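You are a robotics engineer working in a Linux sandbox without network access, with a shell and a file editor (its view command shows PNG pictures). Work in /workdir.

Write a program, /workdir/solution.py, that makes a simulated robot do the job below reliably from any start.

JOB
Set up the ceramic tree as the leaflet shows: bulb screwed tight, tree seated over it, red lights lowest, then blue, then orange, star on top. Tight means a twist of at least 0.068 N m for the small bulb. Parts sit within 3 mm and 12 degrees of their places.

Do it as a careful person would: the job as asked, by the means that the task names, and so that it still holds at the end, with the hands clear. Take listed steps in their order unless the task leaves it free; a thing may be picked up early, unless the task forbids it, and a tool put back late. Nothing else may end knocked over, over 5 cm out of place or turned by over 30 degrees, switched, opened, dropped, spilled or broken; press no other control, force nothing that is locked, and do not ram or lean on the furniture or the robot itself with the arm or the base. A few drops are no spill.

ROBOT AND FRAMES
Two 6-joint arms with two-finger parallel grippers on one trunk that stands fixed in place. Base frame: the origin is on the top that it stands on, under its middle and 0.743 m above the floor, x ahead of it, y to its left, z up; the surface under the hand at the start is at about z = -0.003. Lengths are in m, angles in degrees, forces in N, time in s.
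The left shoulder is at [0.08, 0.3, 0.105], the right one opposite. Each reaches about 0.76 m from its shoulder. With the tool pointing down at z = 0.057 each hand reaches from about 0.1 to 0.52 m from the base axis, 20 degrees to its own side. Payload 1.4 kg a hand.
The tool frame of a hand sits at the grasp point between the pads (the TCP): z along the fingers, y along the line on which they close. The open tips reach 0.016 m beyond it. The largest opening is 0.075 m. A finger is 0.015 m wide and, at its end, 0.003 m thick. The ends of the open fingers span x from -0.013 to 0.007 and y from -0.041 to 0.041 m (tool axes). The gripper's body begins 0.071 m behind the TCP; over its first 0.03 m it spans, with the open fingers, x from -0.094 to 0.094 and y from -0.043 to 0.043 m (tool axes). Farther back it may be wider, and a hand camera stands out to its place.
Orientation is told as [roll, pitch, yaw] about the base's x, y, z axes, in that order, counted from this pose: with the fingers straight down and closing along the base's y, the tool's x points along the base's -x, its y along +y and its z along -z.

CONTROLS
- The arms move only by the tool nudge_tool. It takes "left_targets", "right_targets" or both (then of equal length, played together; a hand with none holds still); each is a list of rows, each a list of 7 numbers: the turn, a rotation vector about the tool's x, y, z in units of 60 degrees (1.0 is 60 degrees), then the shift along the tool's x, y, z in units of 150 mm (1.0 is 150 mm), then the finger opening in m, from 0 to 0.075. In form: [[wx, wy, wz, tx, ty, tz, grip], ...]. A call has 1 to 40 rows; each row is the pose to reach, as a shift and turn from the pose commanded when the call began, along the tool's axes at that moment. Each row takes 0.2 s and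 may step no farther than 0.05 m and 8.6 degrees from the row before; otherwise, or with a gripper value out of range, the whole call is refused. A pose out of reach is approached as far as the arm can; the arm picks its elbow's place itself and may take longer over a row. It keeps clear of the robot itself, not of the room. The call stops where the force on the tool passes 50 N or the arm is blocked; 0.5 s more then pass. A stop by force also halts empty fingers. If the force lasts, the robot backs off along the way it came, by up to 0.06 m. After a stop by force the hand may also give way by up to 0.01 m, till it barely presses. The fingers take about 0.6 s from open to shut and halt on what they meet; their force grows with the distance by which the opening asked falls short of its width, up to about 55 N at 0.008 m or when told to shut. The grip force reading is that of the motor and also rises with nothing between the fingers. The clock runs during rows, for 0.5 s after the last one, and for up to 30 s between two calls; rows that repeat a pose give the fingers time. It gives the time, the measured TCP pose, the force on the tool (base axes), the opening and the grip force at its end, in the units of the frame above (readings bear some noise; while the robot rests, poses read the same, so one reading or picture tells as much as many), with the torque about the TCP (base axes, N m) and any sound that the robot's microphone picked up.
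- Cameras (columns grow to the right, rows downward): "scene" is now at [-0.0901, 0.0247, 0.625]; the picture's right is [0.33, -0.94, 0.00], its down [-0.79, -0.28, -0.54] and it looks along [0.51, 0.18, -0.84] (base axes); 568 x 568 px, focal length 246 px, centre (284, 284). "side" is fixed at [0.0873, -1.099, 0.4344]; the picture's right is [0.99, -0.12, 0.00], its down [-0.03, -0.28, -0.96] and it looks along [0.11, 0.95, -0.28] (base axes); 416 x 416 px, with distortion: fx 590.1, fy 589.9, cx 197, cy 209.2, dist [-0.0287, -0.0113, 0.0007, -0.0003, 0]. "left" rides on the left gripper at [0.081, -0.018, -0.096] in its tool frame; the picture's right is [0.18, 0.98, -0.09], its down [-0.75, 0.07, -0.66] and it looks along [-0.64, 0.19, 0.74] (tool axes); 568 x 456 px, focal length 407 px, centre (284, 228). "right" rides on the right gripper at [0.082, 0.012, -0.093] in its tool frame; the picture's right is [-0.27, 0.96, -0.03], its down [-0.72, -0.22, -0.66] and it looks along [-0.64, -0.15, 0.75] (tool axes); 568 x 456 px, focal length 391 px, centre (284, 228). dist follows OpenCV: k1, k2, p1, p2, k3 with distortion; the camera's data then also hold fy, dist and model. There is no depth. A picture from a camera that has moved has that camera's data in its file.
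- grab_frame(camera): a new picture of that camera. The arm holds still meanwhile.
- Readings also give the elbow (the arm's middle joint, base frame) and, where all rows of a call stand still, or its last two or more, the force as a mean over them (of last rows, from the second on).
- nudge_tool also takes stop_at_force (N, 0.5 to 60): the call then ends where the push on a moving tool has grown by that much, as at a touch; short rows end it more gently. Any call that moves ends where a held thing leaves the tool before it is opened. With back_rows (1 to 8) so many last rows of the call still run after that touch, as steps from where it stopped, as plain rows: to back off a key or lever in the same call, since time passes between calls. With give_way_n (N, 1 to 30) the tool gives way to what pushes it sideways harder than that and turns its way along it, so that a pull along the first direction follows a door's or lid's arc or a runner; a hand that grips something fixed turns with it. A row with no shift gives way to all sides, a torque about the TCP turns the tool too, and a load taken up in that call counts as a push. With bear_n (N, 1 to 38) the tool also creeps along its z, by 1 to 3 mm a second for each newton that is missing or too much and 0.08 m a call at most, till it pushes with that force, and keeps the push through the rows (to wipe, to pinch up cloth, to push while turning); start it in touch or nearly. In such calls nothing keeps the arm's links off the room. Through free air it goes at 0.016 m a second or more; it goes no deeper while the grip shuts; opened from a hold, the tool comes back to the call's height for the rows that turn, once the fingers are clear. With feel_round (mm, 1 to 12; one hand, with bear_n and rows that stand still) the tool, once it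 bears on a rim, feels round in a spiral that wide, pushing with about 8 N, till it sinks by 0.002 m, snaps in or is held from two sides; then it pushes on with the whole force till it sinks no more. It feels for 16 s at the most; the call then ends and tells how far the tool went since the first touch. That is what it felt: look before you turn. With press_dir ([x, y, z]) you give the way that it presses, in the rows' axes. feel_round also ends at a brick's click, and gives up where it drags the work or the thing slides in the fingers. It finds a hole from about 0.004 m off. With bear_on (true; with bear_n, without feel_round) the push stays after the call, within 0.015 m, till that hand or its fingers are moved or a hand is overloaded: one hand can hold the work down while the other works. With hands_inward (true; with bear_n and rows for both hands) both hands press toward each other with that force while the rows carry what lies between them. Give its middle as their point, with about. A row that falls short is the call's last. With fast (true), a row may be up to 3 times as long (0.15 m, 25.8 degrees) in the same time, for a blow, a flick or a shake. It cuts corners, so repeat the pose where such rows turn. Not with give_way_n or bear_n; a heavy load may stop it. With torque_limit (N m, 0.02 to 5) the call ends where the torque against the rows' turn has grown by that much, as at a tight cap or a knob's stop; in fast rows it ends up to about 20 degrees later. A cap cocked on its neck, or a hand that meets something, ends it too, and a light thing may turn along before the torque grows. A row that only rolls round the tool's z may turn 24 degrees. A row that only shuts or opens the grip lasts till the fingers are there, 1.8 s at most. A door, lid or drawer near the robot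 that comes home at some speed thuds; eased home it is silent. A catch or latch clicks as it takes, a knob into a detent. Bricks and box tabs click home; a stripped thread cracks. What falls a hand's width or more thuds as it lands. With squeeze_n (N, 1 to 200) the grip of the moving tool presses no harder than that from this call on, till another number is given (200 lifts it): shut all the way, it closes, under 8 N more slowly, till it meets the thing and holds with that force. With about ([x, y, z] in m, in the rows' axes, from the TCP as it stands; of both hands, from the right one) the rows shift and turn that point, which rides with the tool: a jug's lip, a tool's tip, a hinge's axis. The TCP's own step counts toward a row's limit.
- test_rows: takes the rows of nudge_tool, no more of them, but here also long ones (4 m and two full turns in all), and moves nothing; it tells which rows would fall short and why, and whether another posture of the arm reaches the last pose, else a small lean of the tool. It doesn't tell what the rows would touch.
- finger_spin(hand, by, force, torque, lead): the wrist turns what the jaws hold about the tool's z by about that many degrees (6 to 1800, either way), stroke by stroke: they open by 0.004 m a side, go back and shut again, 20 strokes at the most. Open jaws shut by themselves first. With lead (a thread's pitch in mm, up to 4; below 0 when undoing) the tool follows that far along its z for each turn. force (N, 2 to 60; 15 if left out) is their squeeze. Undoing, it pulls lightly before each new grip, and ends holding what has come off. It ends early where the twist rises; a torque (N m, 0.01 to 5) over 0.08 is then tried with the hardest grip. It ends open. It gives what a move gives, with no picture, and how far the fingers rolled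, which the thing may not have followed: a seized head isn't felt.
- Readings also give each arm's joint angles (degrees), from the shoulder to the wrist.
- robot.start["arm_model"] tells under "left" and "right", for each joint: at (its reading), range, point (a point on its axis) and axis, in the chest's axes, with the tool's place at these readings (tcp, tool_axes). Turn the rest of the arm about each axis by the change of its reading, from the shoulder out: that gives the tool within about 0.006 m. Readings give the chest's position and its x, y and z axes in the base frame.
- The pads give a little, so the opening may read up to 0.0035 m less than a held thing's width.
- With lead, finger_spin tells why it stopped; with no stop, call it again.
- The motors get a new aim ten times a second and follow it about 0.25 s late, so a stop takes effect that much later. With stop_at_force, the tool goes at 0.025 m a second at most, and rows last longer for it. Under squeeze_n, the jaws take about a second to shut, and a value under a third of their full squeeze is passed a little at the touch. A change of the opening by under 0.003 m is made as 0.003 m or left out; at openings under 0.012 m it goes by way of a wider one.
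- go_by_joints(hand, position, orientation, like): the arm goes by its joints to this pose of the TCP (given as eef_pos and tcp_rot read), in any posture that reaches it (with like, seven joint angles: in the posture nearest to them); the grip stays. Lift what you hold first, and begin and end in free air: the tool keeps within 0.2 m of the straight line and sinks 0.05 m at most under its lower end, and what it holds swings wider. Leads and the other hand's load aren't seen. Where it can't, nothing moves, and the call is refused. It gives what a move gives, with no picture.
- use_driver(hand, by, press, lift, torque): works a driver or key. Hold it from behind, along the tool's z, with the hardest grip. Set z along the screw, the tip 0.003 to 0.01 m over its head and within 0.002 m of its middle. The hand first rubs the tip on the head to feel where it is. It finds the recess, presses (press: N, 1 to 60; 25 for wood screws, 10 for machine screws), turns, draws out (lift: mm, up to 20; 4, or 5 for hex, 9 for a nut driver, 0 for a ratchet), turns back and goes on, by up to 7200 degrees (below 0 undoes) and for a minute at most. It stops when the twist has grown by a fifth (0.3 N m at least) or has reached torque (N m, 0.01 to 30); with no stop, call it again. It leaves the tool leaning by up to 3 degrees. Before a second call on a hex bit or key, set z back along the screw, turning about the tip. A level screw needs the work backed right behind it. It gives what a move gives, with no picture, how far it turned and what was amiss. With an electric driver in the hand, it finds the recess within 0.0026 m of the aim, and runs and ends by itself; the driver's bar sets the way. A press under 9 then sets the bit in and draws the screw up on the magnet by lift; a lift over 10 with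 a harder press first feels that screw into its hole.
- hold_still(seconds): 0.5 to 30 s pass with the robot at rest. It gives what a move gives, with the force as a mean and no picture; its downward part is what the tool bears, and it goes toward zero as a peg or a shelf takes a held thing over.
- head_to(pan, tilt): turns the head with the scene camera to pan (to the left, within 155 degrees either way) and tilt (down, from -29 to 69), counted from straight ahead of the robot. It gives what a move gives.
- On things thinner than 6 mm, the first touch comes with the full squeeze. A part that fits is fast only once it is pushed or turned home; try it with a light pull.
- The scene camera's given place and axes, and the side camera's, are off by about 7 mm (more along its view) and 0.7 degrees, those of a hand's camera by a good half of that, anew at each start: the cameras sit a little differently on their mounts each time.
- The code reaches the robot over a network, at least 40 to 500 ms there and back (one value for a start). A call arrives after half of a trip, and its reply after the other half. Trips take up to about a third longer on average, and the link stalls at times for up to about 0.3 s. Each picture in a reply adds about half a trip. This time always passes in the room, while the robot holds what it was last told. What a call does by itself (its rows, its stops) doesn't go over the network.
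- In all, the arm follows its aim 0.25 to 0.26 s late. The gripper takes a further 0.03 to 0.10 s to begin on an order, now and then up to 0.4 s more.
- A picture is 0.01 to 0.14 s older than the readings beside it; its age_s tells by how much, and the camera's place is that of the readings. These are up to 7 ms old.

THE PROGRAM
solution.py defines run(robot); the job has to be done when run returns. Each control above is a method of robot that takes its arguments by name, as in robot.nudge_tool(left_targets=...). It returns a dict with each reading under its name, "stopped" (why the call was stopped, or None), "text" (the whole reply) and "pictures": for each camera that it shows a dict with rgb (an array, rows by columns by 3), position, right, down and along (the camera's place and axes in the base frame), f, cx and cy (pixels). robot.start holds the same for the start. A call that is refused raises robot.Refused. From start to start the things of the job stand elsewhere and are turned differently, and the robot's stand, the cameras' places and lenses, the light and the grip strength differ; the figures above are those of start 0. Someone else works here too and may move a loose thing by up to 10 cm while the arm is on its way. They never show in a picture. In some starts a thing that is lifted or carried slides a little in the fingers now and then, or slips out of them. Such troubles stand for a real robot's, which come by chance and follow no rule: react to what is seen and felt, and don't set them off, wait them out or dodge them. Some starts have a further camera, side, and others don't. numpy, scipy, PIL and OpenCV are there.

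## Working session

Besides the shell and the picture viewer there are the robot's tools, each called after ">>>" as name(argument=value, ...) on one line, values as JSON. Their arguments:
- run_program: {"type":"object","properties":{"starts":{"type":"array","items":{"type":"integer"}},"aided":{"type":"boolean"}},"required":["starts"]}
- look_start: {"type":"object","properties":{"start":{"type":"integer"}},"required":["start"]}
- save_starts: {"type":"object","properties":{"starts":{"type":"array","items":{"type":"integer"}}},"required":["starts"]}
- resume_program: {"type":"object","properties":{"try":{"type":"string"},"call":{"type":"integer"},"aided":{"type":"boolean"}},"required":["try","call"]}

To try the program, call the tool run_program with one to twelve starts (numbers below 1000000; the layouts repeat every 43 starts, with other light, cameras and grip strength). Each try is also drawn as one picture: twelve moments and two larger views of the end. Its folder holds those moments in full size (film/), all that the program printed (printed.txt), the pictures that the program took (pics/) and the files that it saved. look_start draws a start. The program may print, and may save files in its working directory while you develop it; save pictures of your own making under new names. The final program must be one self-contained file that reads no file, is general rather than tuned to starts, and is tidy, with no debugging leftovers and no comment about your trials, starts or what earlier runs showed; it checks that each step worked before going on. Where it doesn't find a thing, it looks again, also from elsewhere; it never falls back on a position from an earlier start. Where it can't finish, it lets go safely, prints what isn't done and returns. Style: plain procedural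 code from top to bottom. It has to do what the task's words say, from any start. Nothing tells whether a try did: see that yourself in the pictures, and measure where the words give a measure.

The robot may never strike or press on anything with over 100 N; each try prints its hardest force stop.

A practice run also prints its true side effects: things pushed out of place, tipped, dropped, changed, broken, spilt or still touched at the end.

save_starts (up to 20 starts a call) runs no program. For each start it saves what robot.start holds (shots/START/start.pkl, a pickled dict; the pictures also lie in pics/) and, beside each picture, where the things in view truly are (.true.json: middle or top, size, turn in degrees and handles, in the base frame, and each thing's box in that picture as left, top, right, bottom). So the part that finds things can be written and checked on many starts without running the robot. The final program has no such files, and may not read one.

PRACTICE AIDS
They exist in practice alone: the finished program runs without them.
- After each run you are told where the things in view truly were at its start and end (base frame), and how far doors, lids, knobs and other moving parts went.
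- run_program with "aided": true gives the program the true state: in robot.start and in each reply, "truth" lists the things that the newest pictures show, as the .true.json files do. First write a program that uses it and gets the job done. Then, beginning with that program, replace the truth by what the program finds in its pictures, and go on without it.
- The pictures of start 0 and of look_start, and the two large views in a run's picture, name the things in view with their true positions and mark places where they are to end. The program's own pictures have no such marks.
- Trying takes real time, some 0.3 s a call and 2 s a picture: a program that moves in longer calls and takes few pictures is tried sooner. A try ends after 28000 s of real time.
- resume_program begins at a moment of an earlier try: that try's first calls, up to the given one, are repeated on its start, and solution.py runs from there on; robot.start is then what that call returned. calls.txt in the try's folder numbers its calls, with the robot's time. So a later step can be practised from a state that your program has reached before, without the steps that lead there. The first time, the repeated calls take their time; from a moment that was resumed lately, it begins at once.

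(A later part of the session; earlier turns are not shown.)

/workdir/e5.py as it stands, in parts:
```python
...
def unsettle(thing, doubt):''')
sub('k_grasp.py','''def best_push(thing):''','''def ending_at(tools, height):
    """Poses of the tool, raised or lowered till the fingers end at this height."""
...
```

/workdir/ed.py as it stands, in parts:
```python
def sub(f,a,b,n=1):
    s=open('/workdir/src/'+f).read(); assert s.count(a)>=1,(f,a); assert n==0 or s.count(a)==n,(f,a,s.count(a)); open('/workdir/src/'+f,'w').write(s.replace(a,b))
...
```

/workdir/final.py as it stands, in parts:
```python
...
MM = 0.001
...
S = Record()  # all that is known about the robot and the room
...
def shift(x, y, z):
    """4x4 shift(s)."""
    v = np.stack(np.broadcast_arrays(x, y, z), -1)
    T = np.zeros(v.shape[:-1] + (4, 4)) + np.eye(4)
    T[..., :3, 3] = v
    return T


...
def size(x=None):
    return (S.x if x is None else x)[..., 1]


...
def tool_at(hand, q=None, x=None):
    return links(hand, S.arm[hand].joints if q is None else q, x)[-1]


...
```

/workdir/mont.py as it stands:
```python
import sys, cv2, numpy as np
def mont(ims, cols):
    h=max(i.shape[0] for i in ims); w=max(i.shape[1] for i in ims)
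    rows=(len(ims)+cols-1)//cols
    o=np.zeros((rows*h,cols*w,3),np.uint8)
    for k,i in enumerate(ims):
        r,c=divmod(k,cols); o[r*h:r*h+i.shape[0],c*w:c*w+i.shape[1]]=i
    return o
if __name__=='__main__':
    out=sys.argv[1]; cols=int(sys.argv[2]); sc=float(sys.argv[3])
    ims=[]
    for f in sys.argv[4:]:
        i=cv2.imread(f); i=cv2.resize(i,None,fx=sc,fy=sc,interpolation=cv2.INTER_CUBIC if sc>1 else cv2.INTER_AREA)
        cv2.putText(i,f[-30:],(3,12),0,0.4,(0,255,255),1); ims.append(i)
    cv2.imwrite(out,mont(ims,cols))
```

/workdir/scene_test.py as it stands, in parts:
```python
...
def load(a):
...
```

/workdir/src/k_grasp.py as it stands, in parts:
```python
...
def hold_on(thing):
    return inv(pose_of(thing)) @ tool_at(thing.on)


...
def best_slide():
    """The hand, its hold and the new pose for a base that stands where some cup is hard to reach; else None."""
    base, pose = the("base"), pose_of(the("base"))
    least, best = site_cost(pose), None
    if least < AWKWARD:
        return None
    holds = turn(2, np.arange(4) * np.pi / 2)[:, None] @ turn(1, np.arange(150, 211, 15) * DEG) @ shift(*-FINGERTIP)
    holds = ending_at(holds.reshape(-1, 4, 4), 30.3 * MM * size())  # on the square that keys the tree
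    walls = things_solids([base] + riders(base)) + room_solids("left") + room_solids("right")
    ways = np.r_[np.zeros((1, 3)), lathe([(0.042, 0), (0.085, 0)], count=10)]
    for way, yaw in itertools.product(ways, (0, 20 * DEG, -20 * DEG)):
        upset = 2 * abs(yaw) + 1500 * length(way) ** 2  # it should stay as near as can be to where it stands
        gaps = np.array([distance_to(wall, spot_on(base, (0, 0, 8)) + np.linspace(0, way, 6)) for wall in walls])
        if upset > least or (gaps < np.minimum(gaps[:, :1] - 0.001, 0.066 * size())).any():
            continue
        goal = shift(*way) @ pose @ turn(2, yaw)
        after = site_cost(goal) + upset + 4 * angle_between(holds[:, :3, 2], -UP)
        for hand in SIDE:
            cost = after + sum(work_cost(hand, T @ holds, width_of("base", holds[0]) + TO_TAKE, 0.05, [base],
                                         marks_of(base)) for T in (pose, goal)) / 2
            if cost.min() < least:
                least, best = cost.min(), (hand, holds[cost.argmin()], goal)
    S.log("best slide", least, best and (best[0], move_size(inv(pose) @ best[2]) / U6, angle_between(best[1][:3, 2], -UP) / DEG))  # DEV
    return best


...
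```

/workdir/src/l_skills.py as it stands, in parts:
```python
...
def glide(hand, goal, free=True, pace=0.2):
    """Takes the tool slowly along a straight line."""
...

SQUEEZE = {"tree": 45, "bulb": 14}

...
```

```bash
cd /workdir && cat > /tmp/rr.py <<'E'
import pickle,sys,numpy as np
f=open(sys.argv[1],'rb'); pickle.load(f); n=int(sys.argv[2])
a,b=int(sys.argv[3]),int(sys.argv[4]); h=sys.argv[5]
while n<b:
    name,k,c=pickle.load(f); n+=1
    if n>=a and name=='nudge_tool':
        r=np.array(k.get(h+'_targets',[[0]*7]))
        print(n,len(r),np.round(r[-1]*[60,60,60,150,150,150,1000],1),c[h+'_eef_pos'],c[h+'_tcp_rot'],c[h+'_force'],c[h+'_gripper_width'],c['stopped'])
E
python /tmp/rr.py runs/033_start180/rec.bin 188 205 262 left; python mont.py /tmp/m.jpg 3 0.6 runs/033_start180/v00{5,6,7,8}.jpg runs/033_start180/v01{3,4}.jpg
```

```text
205 2 [-0.1  0.1  0.  -0.7 -0.7  0.5 66.5] [0.1783, 0.2675, 0.0394] [-2.4, 1.4, 27.8] [-1.4, 2.3, 9.4] 0.0665 None
206 3 [-0.3  0.5 -1.   0.2 -0.2  0.5 66.5] [0.1785, 0.2677, 0.0393] [-2.0, 2.0, 27.9] [-2.8, 2.9, 9.5] 0.0665 None
207 1 [0 0 0 0 0 0 0] [0.1797, 0.267, 0.0396] [-2.0, 1.9, 27.9] [0.8, 2.3, 9.2] 0.044 None
208 20 [  0.4   0.5  21.1 -18.  -41.9  -5.1   0. ] [0.2013, 0.2601, 0.043] [2.8, 3.0, 7.6] [-2.1, 8.3, 6.1] 0.044 None
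209 1 [ 0.  0. -0. -0.  0.  0.  0.] [0.2016, 0.2601, 0.0429] [2.8, 2.9, 7.2] [-2.3, 7.5, 6.0] 0.044 None
210 1 [ 0.   0.   0.   0.   0.   0.  68.5] [0.205, 0.2518, 0.0411] [1.0, 2.7, 6.6] [-0.9, 4.1, 2.5] 0.0683 None
211 14 [ -1.3   1.7  -0.   12.5   3.6 -57.   68.5] [0.2033, 0.246, 0.0912] [-1.0, 3.7, 6.6] [1.2, 0.5, -1.4] 0.068 None
212 3 [-0.5  1.6 -0.1  2.  -4.8 -2.8 68.5] [0.2022, 0.242, 0.0971] [-0.9, 4.0, 6.7] [-1.6, 0.9, -1.0] 0.068 None
213 12 [  5.4  10.7 -67.7 -51.6  -0.3  -1.9  68.5] [0.2522, 0.2461, 0.0955] [5.0, 13.6, 74.7] [-2.3, 0.3, -0.7] 0.068 None
215 20 [ -7.6 -33.9 133.  -14.3 -26.4 -69.2  68.5] [0.2881, 0.2648, 0.151] [11.1, -10.4, -57.5] [0.3, -0.5, -1.8] 0.068 None
216 7 [ 18.1  12.9  19.8  49.9 -80.8  44.7  68.5] [0.2203, 0.2644, 0.0913] [-2.5, 3.1, -77.6] [0.3, 0.5, 1.2] 0.068 None
218 1 [ 0.   0.   0.   0.   0.   0.  66.5] [0.2203, 0.2644, 0.0912] [-2.5, 3.1, -77.7] [-0.4, -0.5, 0.6] 0.068 None
219 5 [-2.9 -7.   5.5  1.  -4.1 11.2 66.5] [0.212, 0.2645, 0.0786] [-0.7, -3.0, -83.5] [-0.2, -0.7, 0.7] 0.068 None
221 5 [  0.2  -0.   -1.    2.  -16.4  21.5  66.5] [0.1961, 0.2648, 0.0573] [-1.2, -2.9, -83.4] [2.1, 0.4, 0.2] 0.068 None
223 2 [-0.4 -0.1  0.1  1.5  0.1 13.4 66.5] [0.1953, 0.2649, 0.0444] [-0.9, -3.2, -83.4] [1.8, 0.4, -0.2] 0.068 None
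225 2 [-0.4 -0.2  0.1  0.8  0.2  8.3 66.5] [0.194, 0.2657, 0.0374] [-0.8, -3.3, -83.3] [0.1, 1.8, 2.9] 0.068 None
226 3 [ 0.9  0.7 -0.   0.4  0.2  2.5 66.5] [0.194, 0.2657, 0.037] [-1.0, -3.1, -83.4] [-0.7, 0.5, 8.7] 0.068 None
227 2 [-0.3 -0.2  0.1 -1.4  2.6  0.4 66.5] [0.1942, 0.2658, 0.0369] [-1.0, -3.1, -83.3] [-4.1, 0.4, 10.2] 0.0677 None
229 3 [-0.   0.1  1.1 -0.3  1.7  0.1 66.5] [0.1945, 0.2661, 0.037] [-1.1, -3.0, -83.3] [-3.5, -0.2, 9.2] 0.0677 None
230 2 [ 0.3  0.2 -0.2  0.3 -0.1  0.3 66.5] [0.1943, 0.2656, 0.0371] [-1.3, -2.7, -83.6] [-3.5, 0.2, 8.7] 0.0677 None
231 1 [0 0 0 0 0 0 0] [0.1967, 0.2651, 0.0369] [-1.0, -2.6, -83.6] [-2.2, 0.3, 4.9] 0.044 None
232 20 [-1.5  0.8 -0.1 -3.2 50.3 -5.4  0. ] [0.206, 0.266, 0.0439] [-8.3, -1.5, -82.2] [-10.8, -3.9, 13.7] 0.044 None
233 1 [ 0.  0.  0. -0. -0.  0.  0.] [0.206, 0.266, 0.0439] [-8.3, -1.5, -82.2] [-10.5, -4.6, 13.7] 0.044 None
234 1 [ 0.   0.   0.   0.   0.   0.  68.5] [0.2154, 0.2666, 0.0395] [-6.9, -1.4, -82.4] [-4.7, -2.4, 8.2] 0.0685 None
235 17 [  5.6   2.3  -0.9   7.8 -27.2 -60.5  68.5] [0.2171, 0.2711, 0.0899] [-6.3, -0.1, -82.6] [-0.4, -1.2, -1.0] 0.068 None
236 2 [ 0.2 -0.  -0.1 -0.2 -0.7  1.1 68.5] [0.2162, 0.2709, 0.0895] [-6.4, 0.0, -82.7] [0.1, 0.4, -2.1] 0.068 None
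237 4 [ -7.9  -0.8  -0.3  32.2  10.8 -26.4  68.5] [0.2269, 0.3033, 0.1146] [1.6, -1.3, -82.1] [0.7, -0.5, -0.9] 0.068 None
239 20 [   0.8  -25.8 -104.6 -104.    13.5  -84.9   68.5] [0.2546, 0.2059, 0.2115] [-20.7, -16.8, 24.4] [-0.6, -0.1, 1.2] 0.068 None
240 10 [-26.8  15.1 -49.2  60.6  63.5  76.4  68.5] [0.2094, 0.2201, 0.1033] [4.0, 6.7, 71.1] [0.6, 0.6, 0.5] 0.068 None
242 1 [ 0.   0.   0.   0.   0.   0.  66.5] [0.2095, 0.22, 0.1033] [4.0, 6.7, 71.2] [-0.4, -0.8, 0.3] 0.068 None
243 20 [  4.5 -23.1 121.8 -37.9 -20.6 -37.   66.5] [0.2408, 0.2551, 0.1341] [6.1, -12.1, -48.9] [-0.1, 0.1, 1.5] 0.068 None
244 7 [ 11.7   7.7  32.7  38.1 -21.2  47.5  66.5] [0.2139, 0.2654, 0.078] [-1.4, -2.8, -82.5] [0.2, 0.2, 1.9] 0.068 None
246 5 [ -1.7   0.4  -0.7   4.4 -13.7  18.5  66.5] [0.1981, 0.2639, 0.0569] [-1.2, -2.8, -83.1] [1.5, -0.1, 0.0] 0.068 None
248 2 [-0.5 -0.   0.   1.6  0.1 13.  66.5] [0.1965, 0.2648, 0.044] [-0.7, -3.0, -83.0] [0.8, -0.7, 1.3] 0.068 None
250 3 [ 1.1  1.  -0.1  1.9 -0.8 10.4 66.5] [0.1958, 0.2662, 0.0372] [-1.1, -2.4, -83.1] [-1.9, -0.9, 5.5] 0.0678 None
251 2 [ 0.1 -0.1 -0.5 -1.1  0.8  0.8 66.5] [0.1958, 0.266, 0.0371] [-1.2, -2.0, -82.9] [-3.0, -0.6, 8.9] 0.0677 None
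252 2 [-0.1 -0.2  0.1 -1.6  2.   0.7 66.5] [0.196, 0.266, 0.0372] [-1.4, -1.9, -82.7] [-3.6, -0.6, 10.3] 0.0677 None
254 2 [ 0.3  0.1  0.  -0.4  0.3  0.4 66.5] [0.196, 0.266, 0.0371] [-1.5, -1.8, -82.7] [-4.6, -1.9, 9.8] 0.0677 None
255 2 [ 0.2  0.   0.  -0.3  0.2  0.  66.5] [0.1961, 0.2662, 0.0372] [-1.6, -1.8, -82.6] [-4.6, -0.6, 10.4] 0.0677 None
256 1 [0 0 0 0 0 0 0] [0.1982, 0.2656, 0.0369] [-1.4, -1.5, -82.4] [-0.9, -0.3, 8.5] 0.044 None
257 20 [-1.3  0.4  0.3 -5.1 47.7 -5.7  0. ] [0.2071, 0.2656, 0.0435] [-8.5, -0.6, -81.3] [-11.8, -4.6, 14.0] 0.044 None
258 2 [ 0.   0.  -0.  -0.2  2.6  0.2  0. ] [0.2079, 0.2661, 0.0439] [-8.9, -0.6, -81.2] [-10.2, -5.3, 13.5] 0.044 None
259 1 [ 0.   0.   0.   0.   0.   0.  68.5] [0.22, 0.2671, 0.0414] [-7.0, -0.5, -81.4] [-6.0, -1.9, 8.3] 0.0685 None
260 17 [  4.9   2.   -0.9   9.2 -24.2 -62.7  68.5] [0.2221, 0.2719, 0.091] [-6.4, 0.9, -81.5] [0.8, 0.4, -1.8] 0.068 None
261 2 [ 0.3 -0.  -0.1 -0.3 -0.6  1.3 68.5] [0.2221, 0.2716, 0.0914] [-6.4, 0.9, -81.6] [0.5, -0.7, -0.9] 0.068 None
262 5 [ 1.9  8.7 12.2 14.1  4.7  8.6 68.5] [0.2295, 0.2842, 0.0893] [-6.9, 6.9, -93.8] [-0.3, 1.0, 0.6] 0.068 None
```

View /tmp/m.jpg

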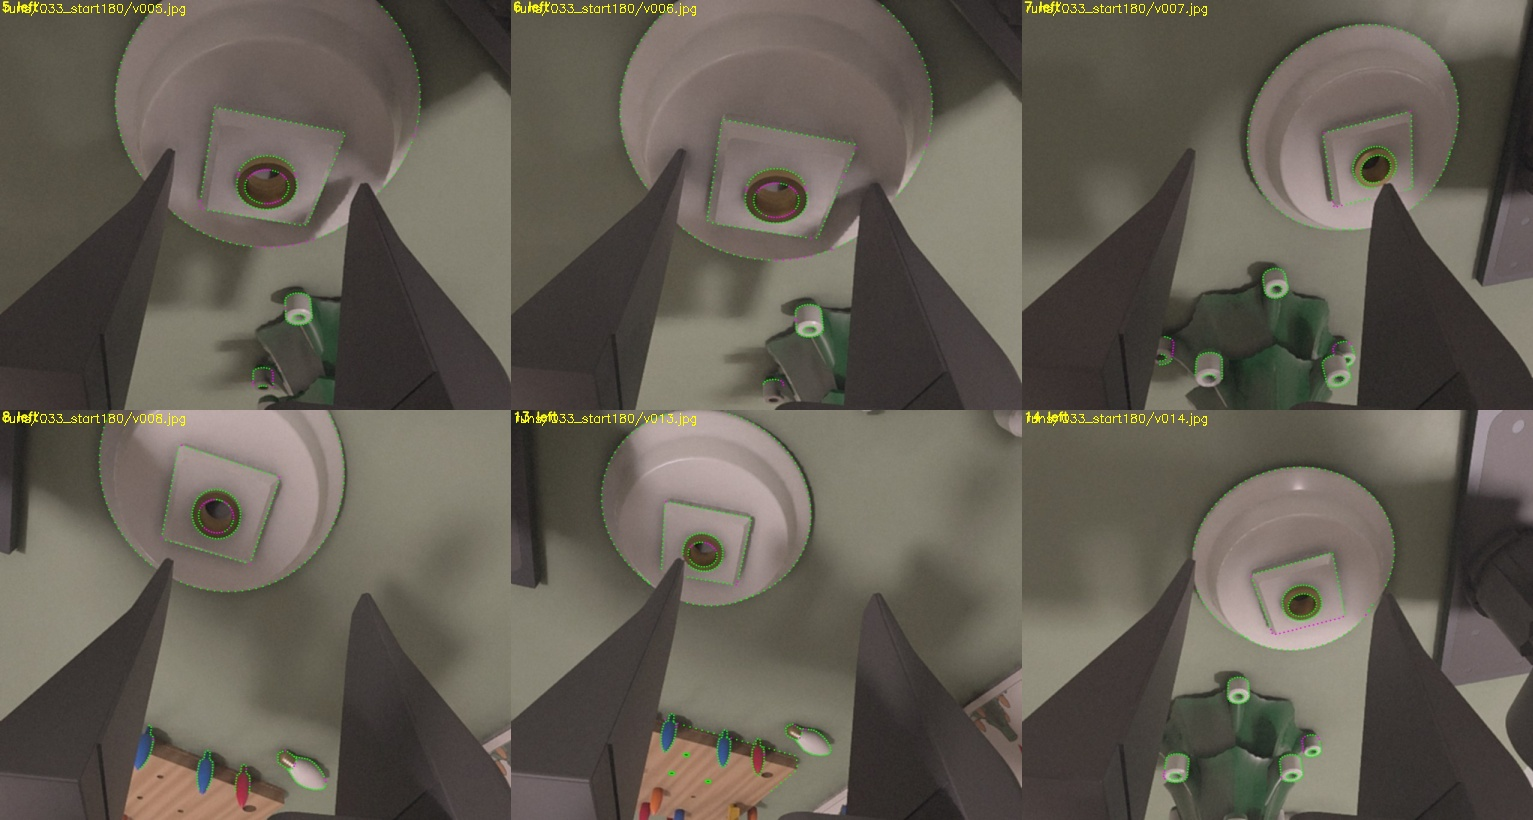

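```bash
cd /workdir && sed -n 136,315p src/l_skills.py; grep -n "weight" src/*.py; grep -n -i "base" src/c_shapes.py
```

```text
def unload(hand):
    """Stops bearing a weight, or pressing down."""
    arm = S.arm[hand]
    if arm.weight:
        arm.weight = 0.0
        send(hand, [arm.joints], pace=0.15)


def let_go(hand, thing, carrier):
    unload(hand)
    ride_on(thing, carrier)
    set_grip(hand, roomy(hand, thing, tool_at(hand), TO_LET_GO))


def post_watch(hand, goals, points, target):
    """Brings the other hand's camera to where it sees some points while this hand works at the goals."""
    arm, other, big = S.arm[hand], OTHER[hand], target.kind == "tree"
    arm.busy = [arm.joints] + list(joints_for(hand, np.array(goals)))
    own_view = ((goals[-1] @ mount_of(hand))[:3, 3], np.full(len(points), not big))
    try:
        go_and_look(points, (0.16, 0.38), [own_view], target, steep=(10, 50), gap=0.018)
        S.arm[other].busy = [S.arm[other].joints]
    except Trouble:
        S.log("no watch", traceback.format_exc().split(":")[-1].strip())  # DEV
        park(other)
    finally:
        arm.busy = []


# Where a hole is tried for, in mm toward the camera and across.
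SIDESTEPS = [(0, 0), (0, 0), (2.5, 0), (-2.5, 0), (5, 0), (-5, 0), (0, 2.5), (0, -2.5)]


def bring(hand, thing, place, steps):
    """Brings a held thing over its place and down by steps (height, allowed miss sideways), looking at each.

    Where it lands on the rim, it tries again a little to the side."""
    kind = thing.kind
    costs = cost_table(kind, seat_pose(place), hold_on(thing)[None], [thing], True)[list(SIDE).index(hand), 0]
    if not np.isfinite(costs.min()):
        raise Trouble("the %s can't be put there as it is held" % kind)
    spin = spins_for(kind, seat_pose(place), True)[costs.argmin()]
    lead = (0, 0, 0) if seat_pose(place)[2, 2] > 0.5 else (0, 0, MIDDLE[kind] * MM * size())
    unwatched = place.on is not None

    def goal(lift, aside=0):
        return shift(*UP * lift + aside) @ seat_pose(place) @ spin @ hold_on(thing)

    def check():
        confirm(hand, thing)
        if place.on and place.on.misses > 1:
            raise Trouble("the %s is not seen where it was" % place.on.kind)

    def has_slid():
        return length(S.x[thing.slot[:3]]) > 0.0017

    def goes_in(aside):
        force = np.inf
        for k, (lift, within) in enumerate(steps):
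            allowed = np.array([within, within, max(1.5, lift / 15)])
            for attempts_left in range(2 if k else 4, -1, -1):
                edge_to(hand, goal(lift * MM, aside), point_of(inv(hold_on(thing)), lead), allowed, 2.5, 3, force)
                check()
                miss = miss_of(tool_at(hand), goal(lift * MM, aside), point_of(inv(hold_on(thing)), lead))[:3] / MM
                S.log("  bring", kind, lift, miss, "slip", S.x[thing.slot] / U6, np.array(S.reply[hand + "_force"]), S.arm[hand].weight or "")  # DEV
                presses = pressure(hand) > force
                guided = k >= len(steps) - 2 and length(miss[:2]) < (2.5 if presses else 5)  # held by its place
                if length((miss / allowed)[2 * guided:]) < (1.4 if attempts_left else 2.2):
                    break
                held_up = k and (attempts_left < 2 or presses) and miss[2] < -1.5 * allowed[2]
                if held_up or not attempts_left:
                    return guided and kind not in STEPS and lift - miss[2] < 5.5  # a stem that is half in slides home
            force = min(force, max(pressure(hand) + 2, 3.4))
        return True

    travel(hand, joints_for(hand, standoff(hand, goal(LIFT[kind]))))
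    to_camera = (goal(0) @ mount_of(hand) - seat_pose(place))[:3, 3]
    unsure = kind == "tree" or angle_between(to_camera, UP) > 48 * DEG or thing.tries
    for tried, (x, y) in enumerate(SIDESTEPS if place.on and kind != "tree" else SIDESTEPS[:2]):
        check()
        glide(hand, goal(LIFT[kind]))
        check()
        if unwatched and (unsure or tried or has_slid()):
            points = lathe([(61, -20), (70, 25)], count=8) if kind == "tree" else lathe([(4, 13), (4, 23)], count=4)
            post_watch(hand, [goal(0), goal(0.015)], carry(seat_pose(place), points * MM * size()), thing)
            unwatched = False
        if goes_in(point_of(turn(2, heading(to_camera)), (x * MM, y * MM, 0))):
            return spin
        S.log("RIM", tried)  # DEV
        glide(hand, shift(0, 0, (goal(LIFT[kind]) - tool_at(hand))[2, 3]) @ tool_at(hand), False, 0.12)
    thing.missed += [(hand, hold_on(thing))] * (kind != "tree")
    raise Trouble("the %s does not go into its place" % kind)


STEPS = {"tree": [(60, 3), (35, 3), (13, 1.2), (5, 1.5), (0, 2)], "bulb": [(10, 1), (4, 1.5), (0, 2)]}


def put(hand, thing, place):
    """Puts a held thing in its place, and checks that it stays there."""
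    kind = thing.kind
    steps = STEPS.get(kind, [(15, 0.8), (8, 1.3), (1.5, 1.6)]) if place.on else [(8, 3), (1.5 * (kind != "tree"), 4)]
    spin = bring(hand, thing, place, steps)
    if kind in STEPS and place.on:
        glide(hand, shift(0, 0, -0.003) @ tool_at(hand), False)
    let_go(hand, thing, place.on)
    jog(place.on)
    if kind == "tree":
        doubt = doubt_of(1.5, np.array([0.7, 0.7, 3]))
    else:
        doubt = doubt_of(np.array([0.5, 0.5, 1.5]), 4) if place.on else doubt_of(2, 5, middle_of(thing))
    set_pose(thing, place.on, place.anchor @ spin, doubt)
    thing.checked = not place.name
    views_of(hand, thing)
    lift_off(hand, 0.022)
    confirm(hand, thing)
    S.arm[OTHER[hand]].busy = []
    S.log("put", kind, move_size(inv(seat_pose(place) @ spin) @ pose_of(thing)) / U6)  # DEV


def put_aside(hand, thing):
    """Sets a held thing down on the table, without relying on how exactly it sits in the fingers."""
    spots, load, S.at_work = free_spots(thing), load_of(hand), (hand, thing)
    if not len(spots):
        raise Trouble("there is no room for the %s on the table" % thing.kind)
    if thing.kind == "tree":
        low = hold_on(thing)
    else:
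        low = shift(0, 0, max((load[:, 2] + load[:, 3]).max(), 0.024)) @ turn(1, np.pi)
    tools = shift(*(spots + UP * table_height()).T)[:, None] @ turn(2, np.arange(0, 360, 20) * DEG) @ low
    cost = work_cost(hand, tools, S.arm[hand].opening + TO_TAKE, 0.03, [thing], spots[:1])
    cost += 8 * length(spots - thing.taken_from[:3, 3])[:, None]
    cost += 40 * np.maximum(0.18 - length(spots - pose_of(the("base"))[:3, 3]), 0)[:, None]
    T = tools[np.unravel_index(cost.argmin(), cost.shape)]
    S.log("put aside", thing.kind, T[:3, 3] / MM, cost.min())  # DEV
    travel(hand, joints_for(hand, shift(0, 0, 0.03) @ T))
    glide(hand, T, False, 0.12)
    let_go(hand, thing, None)
    lift_off(hand, 0.04)
    S.at_work = None


def push(thing, hand, T, way):
    """Pushes a thing with the shut fingers to where it is easier to take."""
    S.at_work, planned = (hand, thing), spot_on(thing, (0, 0, MIDDLE[thing.kind]))
    S.log("push", thing.kind, thing.number, hand, way / MM)  # DEV

    def goal(lift):
        return shift(*np.clip(spot_on(thing, (0, 0, MIDDLE[thing.kind])) - planned, -0.008, 0.008) + UP * lift) @ T

    set_grip(hand, 0.003)
    travel(hand, joints_for(hand, standoff(hand, goal(0.022))))
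    confirm(hand, thing)
    glide(hand, goal(0.022))
    for lift in (0.008, 0):
        confirm(hand, thing)
        edge_to(hand, goal(lift), FINGERTIP, (1.5, 1.5, 1), 2.5, 3)
    start = goal(0)
    thing.misses = MISSES
    for end in (way, way - 0.005 * unit(way)):
        glide(hand, shift(*end) @ start, False, 0.06)
    lift_off(hand, 0.03)
    S.at_work = None
    lose(thing)


def slide_base(hand, hold, goal):
    """Slides the base over the table to a new pose, which is then measured anew."""
    base = the("base")
    S.at_work, base.tries = (hand, base), base.tries + 1
    grip_at(hand, base, hold)
    ride_on(base, hand)
    try:
        glide(hand, goal @ hold_on(base), False, 0.06)
    finally:
        let_go(hand, base, None)
    base.sure = False
    lift_off(hand, 0.05)
    S.at_work = None


src/b_kin.py:129:def joint_loads(q, weight=0.0):
src/b_kin.py:130:    """The torque on each joint, in N m, from the arm's own weight and from one that it holds."""
src/b_kin.py:135:    return np.stack([0 * lift, lift, elbow, wrist, lean, 0 * lift], -1) + (weight * levers(q) if weight else 0)
src/c_shapes.py:15:def part(corners, colour, weight=1.0, reverse=0.0, solid=True):
src/c_shapes.py:16:    """weight: how much its edges count; reverse: how much they count with any other kind of contrast."""
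src/c_shapes.py:20:    return Record(corners=corners, colour=colour, weight=weight, reverse=reverse, planes=planes,
src/c_shapes.py:85:        for corners, weight in [(tip + knee, 1), (knee + root, 0.3), (root + rail, 0)]:
src/c_shapes.py:86:            parts.append(part((np.array(corners) + (0, opening / 2 / MM, 0)) * (1, side, 1), "dark", weight))
src/e_edges.py:57:        if not piece.weight or len(corners) < 3:
src/e_edges.py:92:                  weight=np.array([piece.weight for piece in parts])[owner])
src/e_edges.py:128:    strength = edge_strength(view, edges, uv[:, None, None] + moves) * edges.weight[:, None, None]
src/e_edges.py:129:    maps = np.add.reduceat(strength, starts) / edges.weight.sum()
src/e_edges.py:183:            weight = edges.weight * clear / (1 + (miss / noise) ** 2) ** 2
src/e_edges.py:184:            told = J.T @ (J * weight[:, None])
src/e_edges.py:185:            x += np.linalg.solve(told + prior, J.T @ (weight * miss) - prior @ x)
src/e_edges.py:190:                  share=edges.weight @ hit / edges.weight.sum(), count=edges.weight @ hit,
src/f_world.py:53:    arm, load = S.arm[hand], joint_loads(q, S.arm[hand].weight)
src/f_world.py:215:        usual_lag=np.ones((2, 6)), lag=np.ones((2, 6)), weight=0.0, busy=[],
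src/f_world.py:350:    if fit is None or fit.edges.weight.sum() < (40 if big else 14):
src/f_world.py:364:    chance = 3 / fit.edges.weight.sum()
src/g_move.py:9:    loads = np.abs(joint_loads(q, S.arm[hand].weight))
src/g_move.py:14:    """How far the joints give under the weight that the hand holds."""
src/g_move.py:15:    return S.arm[hand].weight * levers(q) / STIFFNESS
src/g_move.py:87:        if arm.weight:
src/g_move.py:89:            arm.weight = np.clip(arm.weight + give @ (ahead - pull_of(hand)) / (give @ give + 2e-5), 1, 12)
src/i_look.py:79:    if not follow(hand, way[1:], pace=0.4 if arm.weight else 0.6 if riders(hand) else 0.9, still=2):
src/i_look.py:81:    if not arm.weight and (np.abs(pull_of(hand)) > 3.5 * friction(hand, arm.joints)).any():
src/i_look.py:175:        light.backing += fit.edges.weight.sum() * (fit.worth - light.fit.worth)
src/l_skills.py:99:        S.arm[hand].weight, start = 5.0, tool_at(hand)
src/l_skills.py:137:    """Stops bearing a weight, or pressing down."""
src/l_skills.py:139:    if arm.weight:
src/l_skills.py:140:        arm.weight = 0.0
src/l_skills.py:200:                S.log("  bring", kind, lift, miss, "slip", S.x[thing.slot] / U6, np.array(S.reply[hand + "_force"]), S.arm[hand].weight or "")  # DEV
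src/l_skills.py:374:        S.arm[hand].weight = -press
39:MIDDLE = {"tree": 90, "base": 20, "board": 8, "star": 38.5, "bulb": 32, **dict.fromkeys(LIGHTS, 22)}
41:GIRTH = {"tree": 10.4, "base": 22, "star": 5.8, "bulb": 11.1, **dict.fromkeys(LIGHTS, 6.2)}
55:def base_shape():
90:SHAPES = {"tree": tree_shape(), "base": base_shape(), "board": board_shape(), "star": star_shape(),
```

```bash
cd /workdir && cat src/g_move.py
```

```text
# ---------------------------------------------------------------- moving
# A joint stops short of its aim because of friction. That lag is learnt and added to each aim.

STIFFNESS = np.array([80, 85, 52, 10, 10, 10])  # N m for a radian


def friction(hand, q):
    loads = np.abs(joint_loads(q, S.arm[hand].weight))
    return ((0.27, 0.3, 0.3, 0.45, 0.55, 0.55) + (0, 0.1, 0.09, 0.35, 0.7, 0) * loads) * DEG


def droop(hand, q):
    """How far the joints give under the weight that the hand holds."""
    return S.arm[hand].weight * levers(q) / STIFFNESS


def pull_of(hand):
    """How far each joint is short of where it would be without friction."""
    arm = S.arm[hand]
    return told_joints(hand, arm.aim) + droop(hand, arm.joints) - arm.joints


def told_joints(hand, T):
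    return plain_joints(shift(*shoulder(hand)), T)


def told_pose(hand, q):
    return plain_links(shift(*shoulder(hand)), q)[-1]


def note(reply):
    S.reply = reply
    for hand in SIDE:
        note_joints(hand, reply)
    return reply


def reset_aim(hand):
    """Makes the arm's aim known again, after a call that ended early or moved by itself."""
    T = told_pose(hand, S.arm[hand].joints)
    angles = Rotation.from_matrix(T[:3, :3] * (-1, 1, -1)).as_euler("xyz", degrees=True)
    S.arm[hand].aim = T
    with contextlib.suppress(S.robot.Refused):
        note(S.robot.go_by_joints(hand=hand, position=T[:3, 3].tolist(), orientation=angles.tolist()))


def send(hand, aims, still=1, pace=1.0, **options):
    """Runs the arm's aim through these joint angles. False if the call ended early."""
    arm = S.arm[hand]
    poses = []
    for a, b in zip([told_joints(hand, arm.aim)] + list(aims), aims):
        for count in range(1, 200):
            T = told_pose(hand, np.linspace(a, b, count + 1))
            steps = move_size(inv(T[:-1]) @ T[1:])
            if length(steps[:, :3]).max() < 0.045 * pace and length(steps[:, 3:]).max() < 8 * DEG * pace ** 0.5:
                break
        poses += list(T[1:])
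    poses += poses[-1:] * still
    for first in range(0, len(poses), 20):
        rows = move_size(inv(arm.aim) @ np.array(poses[first:first + 20]))
        rows = np.c_[rows[:, 3:] / (60 * DEG), rows[:, :3] / 0.15, np.full(len(rows), arm.grip)]
        reply = note(S.robot.nudge_tool(**{hand + "_targets": rows.tolist()}, **options))
        arm.aim = poses[first:first + 20][-1]
        if reply["stopped"] or "out of reach" in reply["text"]:
            for each in SIDE:  # a stop sets back the aims of both arms
                reset_aim(each)
            return False
    return True


def follow(hand, way, lead=1.0, free=True, **options):
    """Takes the joints along a list of postures, with each aim ahead by the joint's lag."""
    arm, six = S.arm[hand], np.arange(6)
    start, ahead, ways, aims = arm.joints, 0.8 * pull_of(hand), np.zeros(6), []
    if np.abs(way[-1] - start).max() > 10 * DEG:
        arm.lag = arm.usual_lag.copy()
    for a, b in zip([start] + list(way), way):
        moving = np.abs(b - a) > 0.015 * DEG
        ways = np.where(moving, np.sign(b - a), ways)
        lag = ways * arm.lag[(ways > 0).astype(int), six] * friction(hand, b) * lead
        turned_back = np.abs((lag - ahead) * moving).max() > 0.5 * DEG
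        ahead = np.where(moving, lag, ahead)
        aims += [q + ahead - droop(hand, q) for q in ([a, b] if turned_back else [b])]
    done = send(hand, aims, **options)
    if done and free:
        if arm.weight:
            give = levers(arm.joints) / STIFFNESS * (np.abs(arm.joints - start) > 0.3 * DEG)
            arm.weight = np.clip(arm.weight + give @ (ahead - pull_of(hand)) / (give @ give + 2e-5), 1, 12)
        lag = pull_of(hand) * ways / friction(hand, arm.joints)
        for j in np.flatnonzero(ways):
            k, went = int(ways[j] > 0), (arm.joints[j] - start[j]) * ways[j]
            if went < 0.06 * DEG:
                arm.lag[k, j] = np.clip(lag[j] + 0.05, arm.lag[k, j], 3)
            elif moving[j]:
                arm.lag[k, j] += 0.5 * (np.clip(lag[j], -0.5, 3) - arm.lag[k, j])
                arm.usual_lag[k, j] += 0.15 * (np.clip(lag[j], 0, 2.2) - arm.usual_lag[k, j])
    return done


JOINT_SETS = np.array(list(itertools.product((0, 1), repeat=6)), float)[1:]


def miss_of(T, goal, point):
    """How far a point of the tool, and the tool's turn, are from those at the goal (base axes)."""
    turned = Rotation.from_matrix(goal[:3, :3] @ np.swapaxes(T[..., :3, :3], -1, -2)).as_rotvec()
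    return np.concatenate([point_of(goal, point) - point_of(T, point), turned], -1)


def pressure(hand):
    return S.reply[hand + "_force"][2]


def edge_to(hand, goal, point, within, degrees, tries, force=np.inf):
    """Brings a point of the tool to within (x, y, z) mm of its place, using the joints that do so most surely.

    With a force it expects a touch: it goes slowly, and gives up when it presses down harder than that."""
    arm, allowed, free = S.arm[hand], np.r_[np.multiply(within, MM), np.full(3, degrees * DEG)], force == np.inf
    for attempt in range(tries):
        misses = miss_of(tool_at(hand, arm.joints + 1e-5 * np.eye(7, 6, -1)), goal, point) / allowed
        if length(misses[0]) < 1 or attempt and pressure(hand) > force:
            break
        J = (misses[0] - misses[1:]).T / 1e-5
        used = J * JOINT_SETS[:, None]
        steps = np.linalg.solve(np.swapaxes(used, 1, 2) @ used + np.eye(6) / (12 * DEG) ** 2,
                                (misses[0] @ used)[..., None])[..., 0]
        going_on = pull_of(hand) * np.sign(steps) > 0.4 * friction(hand, arm.joints)
        scatter = np.where(going_on, 0.1, 0.16) * DEG * JOINT_SETS
        best = (((misses[0] - steps @ J.T) ** 2).sum(1) + scatter ** 2 @ (J ** 2).sum(0)
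                + 1e6 * (joint_room(hand, arm.joints + steps) < min(joint_room(hand, arm.joints), 0))).argmin()
        lead = np.where(going_on[best], 1, 0.9)
        if not follow(hand, [arm.joints + steps[best]], lead, free, pace=0.4 if free else 0.07):
            break
```

```bash
cd /workdir && sed -n 55,64p src/c_shapes.py; cat > /tmp/e.py <<'E'
import sys; sys.path.insert(0,'/workdir')
from ed import sub
sub('l_skills.py','''    """Slides the base over the table to a new pose, which is then measured anew."""''','''    """Takes the base's weight and slides it to a new pose, which is then measured anew."""''')
sub('l_skills.py','''    try:
        glide(hand, goal @ hold_on(base), False, 0.06)
    finally:''','''    S.arm[hand].weight, start, end = 3.0, tool_at(hand), goal @ hold_on(base)
    try:
        for T in (shift(0, 0, 0.008) @ start, shift(0, 0, 0.008) @ end, end):
            glide(hand, T, T is not end, 0.08)
    finally:''')
sub('l_skills.py','SQUEEZE = {"tree": 45, "bulb": 14}','SQUEEZE = {"tree": 45, "base": 35, "bulb": 14}')
sub('k_grasp.py','30.3 * MM * size()','32 * MM * size()')
E
python /tmp/e.py; grep -n "def tree_guesses" -A32 src/j_find.py; ./mk.sh 4 runs/032_start180/snap_0188.pkl
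```

```text
def base_shape():
    return [part(lathe([(61.2, 5.9), (61.2, 7.5), (57.6, 13)], count=64), "white", 0.6, reverse=0.2),
            part(lathe([(51.5, 16), (46, 29.5)], count=64), "white", reverse=0.2),
            part(np.r_[oblong(22, 22, 34.7), oblong(19, 19, 38.9)], "crease", 0.5, reverse=0.15),
            part(lathe([(10.4, 38.9), (10.4, 43)]), "brass"), part(lathe([(7.6, 43)]), "dark", 0.3, solid=False)]


def board_shape():
    slab = part(np.r_[oblong(*BOARD[:2], 0, 7), oblong(*BOARD, 7)], "wood")
    return [slab] + [part(lathe([(2.8, 0)], hole, 16), "dark", solid=False) for hole in HOLES]
```

>>> resume_program(try="032_start180", call=188)

```text
start 180: the program ran to its end; ended at 891 s after 260 calls; force stops 0; side effects: none; picture: runs/034_start180/film.png
truly, at the start (base frame, m): tree base middle [0.259, 0.216, 0.013], turned -63.0 degrees; ceramic tree middle [0.28, 0.43, 0.085], turned 27.0 degrees; peg light middle [0.303, 0.038, 0.011], turned 32.0 degrees; peg light middle [0.209, -0.107, 0.016], turned -95.0 degrees; peg light middle [0.244, -0.149, 0.011], turned 94.0 degrees; peg light middle [0.184, -0.017, 0.016], turned -107.0 degrees; peg light middle [0.167, -0.099, 0.016], turned -135.0 degrees; peg light middle [0.211, 0.058, 0.011], turned -89.0 degrees; peg light middle [0.25, -0.116, 0.016], turned 164.0 degrees; peg light middle [0.266, 0.044, 0.011], turned -135.0 degrees; peg light middle [0.217, -0.066, 0.016], turned -112.0 degrees; peg light middle [0.337, -0.1, 0.011], turned -3.0 degrees; peg light middle [0.302, -0.163, 0.011], turned 144.0 degrees; peg light middle [0.181, 0.065, 0.011], turned -48.0 degrees; star middle [0.308, -0.085, 0.027], turned -87.0 degrees; small bulb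 middle [0.368, 0.014, 0.003], turned 64.0 degrees
truly, at the end (base frame, m): tree base middle [0.216, 0.245, 0.013], turned -84.0 degrees; ceramic tree middle [0.28, 0.43, 0.085], turned 27.0 degrees; peg light middle [0.209, -0.107, 0.016], turned -95.0 degrees; peg light middle [0.184, -0.017, 0.016], turned -107.0 degrees; peg light middle [0.167, -0.099, 0.016], turned -135.0 degrees; peg light middle [0.211, 0.058, 0.011], turned -89.0 degrees; peg light middle [0.266, 0.044, 0.011], turned -135.0 degrees; peg light middle [0.217, -0.066, 0.016], turned -112.0 degrees; peg light middle [0.181, 0.065, 0.011], turned -48.0 degrees; star middle [0.308, -0.085, 0.027], turned -87.0 degrees; small bulb middle [0.216, 0.245, 0.049], turned 120.0 degrees; peg board middle [0.242, -0.05, -0.001], turned -102.0 degrees; tree leaflet middle [0.554, 0.069, 0.124], turned -101.0 degrees; cream cleanser middle [0.242, 0.631, 0.099], turned -43.0 degrees
.py", line 2857, in run
    try: _run(REC)
         ~~~~^^^^^
  File "solution.py", line 2764, in run
    S.snap("next")  # DEV
    ~~~~~~^^^^^^^^
  File "solution.py", line 2854, in snap
    if left[0]<0: raise SystemError('enough')
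                  ^^^^^^^^^^^^^^^^^^^^^^^^^^^
SystemError: enough
```

```bash
cd /workdir; head -14 runs/034_start180/log.txt | cut -c1-200; python /tmp/rr.py runs/034_start180/rec.bin 188 200 216 left; grep -n "def tree_guesses" -A32 src/*.py
```

```text
188 0s p0 SNAP next
192 436s p2 found bulb 1005 0 [True, True] [321.8,77.1,-0.5] tilt 85
192 436s p2 best slide 7.22 ('left', array([ 1.93506666e+01, -3.72766911e+01, -1.28213600e-03, -1.12763745e-19,
        3.49169907e-19, -2.00000000e+01]), np.float64(0.00011459665254114654))
202 481s p6 take base 0 miss [-0.5,-0.1,-0.4,0.1,-0.0,-0.2]
203 484s p6   width 43.9 44.5 force 30.5
210 499s p6 SNAP next
212 501s p7 settle base left 7
214 506s p8 settle base left 6
214 506s p8 move bulb 1005 left None cost 8.15 lean -90
225 527s p12 take bulb 1005 miss [0.4,-0.6,0.7,0.6,0.2,-0.1]
226 530s p12   width 20.7 22.4 force 12
236 545s p16   bring bulb 8 [0.9,0.1,-1.0] slip [-1.4,0.0,-0.2,-0.1,2.9,0.3] [-0.5,-0.2,0.9] 
238 547s p17   bring bulb 1.5 [-0.7,0.3,-0.4] slip [-1.5,0.1,-0.2,-0.1,3.0,0.2] [-0.6,-1.0,1.1] 
201 2 [-0.2  0.2  0.1  0.   0.8  8.4 66.5] [0.1794, 0.2678, 0.0402] [-2.5, 0.9, 28.6] [0.4, 0.1, 1.5] 0.0669 None
203 1 [0 0 0 0 0 0 0] [0.1799, 0.2677, 0.0397] [-2.5, 0.7, 28.7] [0.0, -0.6, 2.2] 0.0439 None
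204 8 [  1.5  -1.    0.2  -3.3  -5.8 -18.9   0. ] [0.1803, 0.2675, 0.0453] [-2.6, 0.8, 28.8] [0.3, 0.2, -8.0] 0.0439 None
205 15 [  0.6   0.6  21.1 -17.8 -42.    3.8   0. ] [0.2154, 0.2408, 0.0468] [-3.1, 0.0, 8.9] [-2.1, 0.8, -6.6] 0.0439 None
206 7 [-1.9  1.2  0.3  8.1  7.8 12.6  0. ] [0.2146, 0.2414, 0.0411] [-3.0, -0.2, 8.4] [-0.1, 0.1, -3.6] 0.0439 None
207 2 [ 0.2 -0.9 -0.8 -3.5 -1.   0.7  0. ] [0.2164, 0.2409, 0.0404] [-3.1, -0.5, 8.5] [0.6, -0.3, -2.3] 0.0439 None
208 1 [ 0.   0.   0.   0.   0.   0.  68.5] [0.2158, 0.2413, 0.0404] [-3.1, -0.4, 8.5] [-0.7, 0.4, 0.3] 0.0689 None
209 12 [  0.3  -0.8   0.   -2.8  -3.5 -53.6  68.5] [0.2146, 0.2413, 0.0897] [-2.9, -0.1, 8.5] [-0.1, 0.7, -1.2] 0.0689 None
210 2 [-0.1  0.2 -0.   0.6  0.2  1.  68.5] [0.2144, 0.2413, 0.0897] [-2.9, -0.1, 8.5] [0.7, 0.9, -0.8] 0.0689 None
211 6 [  4.   -3.1 -15.2  27.5 -32.4 -30.7  68.5] [0.1932, 0.2103, 0.1213] [-6.6, -2.3, 23.4] [-0.3, 0.3, -1.5] 0.0689 None
213 15 [-13.6  24.8 -77.8 -60.9  -7.4  36.7  68.5] [0.2518, 0.222, 0.0902] [20.1, 15.8, 103.0] [-2.1, -0.6, -0.6] 0.0689 None
215 1 [ 0.   0.   0.   0.   0.   0.  44.4] [0.2518, 0.222, 0.0905] [20.1, 15.8, 103.0] [-0.5, -0.8, -1.5] 0.0441 None
216 20 [  2.1 -31.8 117.9 158.7 -87.   71.4  44.4] [0.3492, 0.0616, 0.0492] [-3.3, -5.1, -17.0] [-1.9, 2.4, -0.7] 0.0441 None
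src/h_room.py:62:def tree_guesses(view):
src/h_room.py-63-    """Places and turns at which bright spots lie like the tree's cups round something dark or green."""
src/h_room.py-64-    free = 1 - covered(view, hiders(view))
src/h_room.py-65-    spots = cv2.morphologyEx(view.log @ np.float32(STANDS_OUT["white"]), cv2.MORPH_TOPHAT, disc(5))
src/h_room.py-66-    spots = np.clip(cv2.dilate(cv2.GaussianBlur(spots, (0, 0), 1), disc(1)), 0, 0.6) * free
src/h_room.py-67-    green = np.clip((view.log - table_colour(view)) @ STANDS_OUT["green"], 0, 0.5) * free
src/h_room.py-68-    body = sum(cv2.GaussianBlur(from_above(view, green, z), (0, 0), 3) for z in (0.02, 0.06, 0.1))
src/h_room.py-69-    if S.leaflet is not None:
src/h_room.py-70-        body *= from_above(view, covered(view, [(LEAFLET, inv(view.pose) @ S.leaflet, 0)]), 0) == 0
src/h_room.py-71-    scores = np.zeros((12,) + body.shape)
src/h_room.py-72-    for cups in CUPS.values():
src/h_room.py-73-        level = from_above(view, spots, cups[0][2] * MM * size())
src/h_room.py-74-        for k, score in enumerate(scores):
src/h_room.py-75-            for cup in carry(turn(2, k * 7.5 * DEG), cups) * MM * size():
src/h_room.py-76-                score += ndimage.shift(level, -cup[:2] / 0.006, order=0) * body
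src/h_room.py-77-    return [shift(*at) @ turn(2, yaw * DEG) for at in best_places(scores.max(0), 5) for yaw in range(0, 90, 15)]
src/h_room.py-78-
src/h_room.py-79-
src/h_room.py-80-def find_big(view, thing):
src/h_room.py-81-    """Looks for the base, the board or the tree all over the table."""
src/h_room.py-82-    if thing.kind == "base":
src/h_room.py-83-        yaw = heading(pose_of(thing)[:, 0])
src/h_room.py-84-        guesses = [shift(*at) @ turn(2, yaw) for at in best_places(blob_score(view, "white", 0.012, 0.045, 0.078), 6)]
src/h_room.py-85-    elif thing.kind == "board":
src/h_room.py-86-        guesses = [shift(*at) @ turn(2, yaw * DEG) for yaw in range(0, 360, 18)
src/h_room.py-87-                   for at in best_places(blob_score(view, "wood", 0.012, 0.065, 0.145), 2)]
src/h_room.py-88-    else:
src/h_room.py-89-        guesses = tree_guesses(view)
src/h_room.py-90-    fit, T = best_fit(view, SHAPES[thing.kind], guesses, on_table(16, 7) + doubt_of(np.array([0, 0, 12]), 0.5))
src/h_room.py-91-    S.log("find_big", thing.kind, fit and fit.share, fit and T[:2, 3] / MM)  # DEV
src/h_room.py-92-    if fit is not None and fit.share > (0.45 if thing.kind == "tree" else 0.55):
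src/h_room.py-93-        set_pose(thing, None, T, on_table(15, 5))
src/h_room.py-94-        track(view, thing)
```

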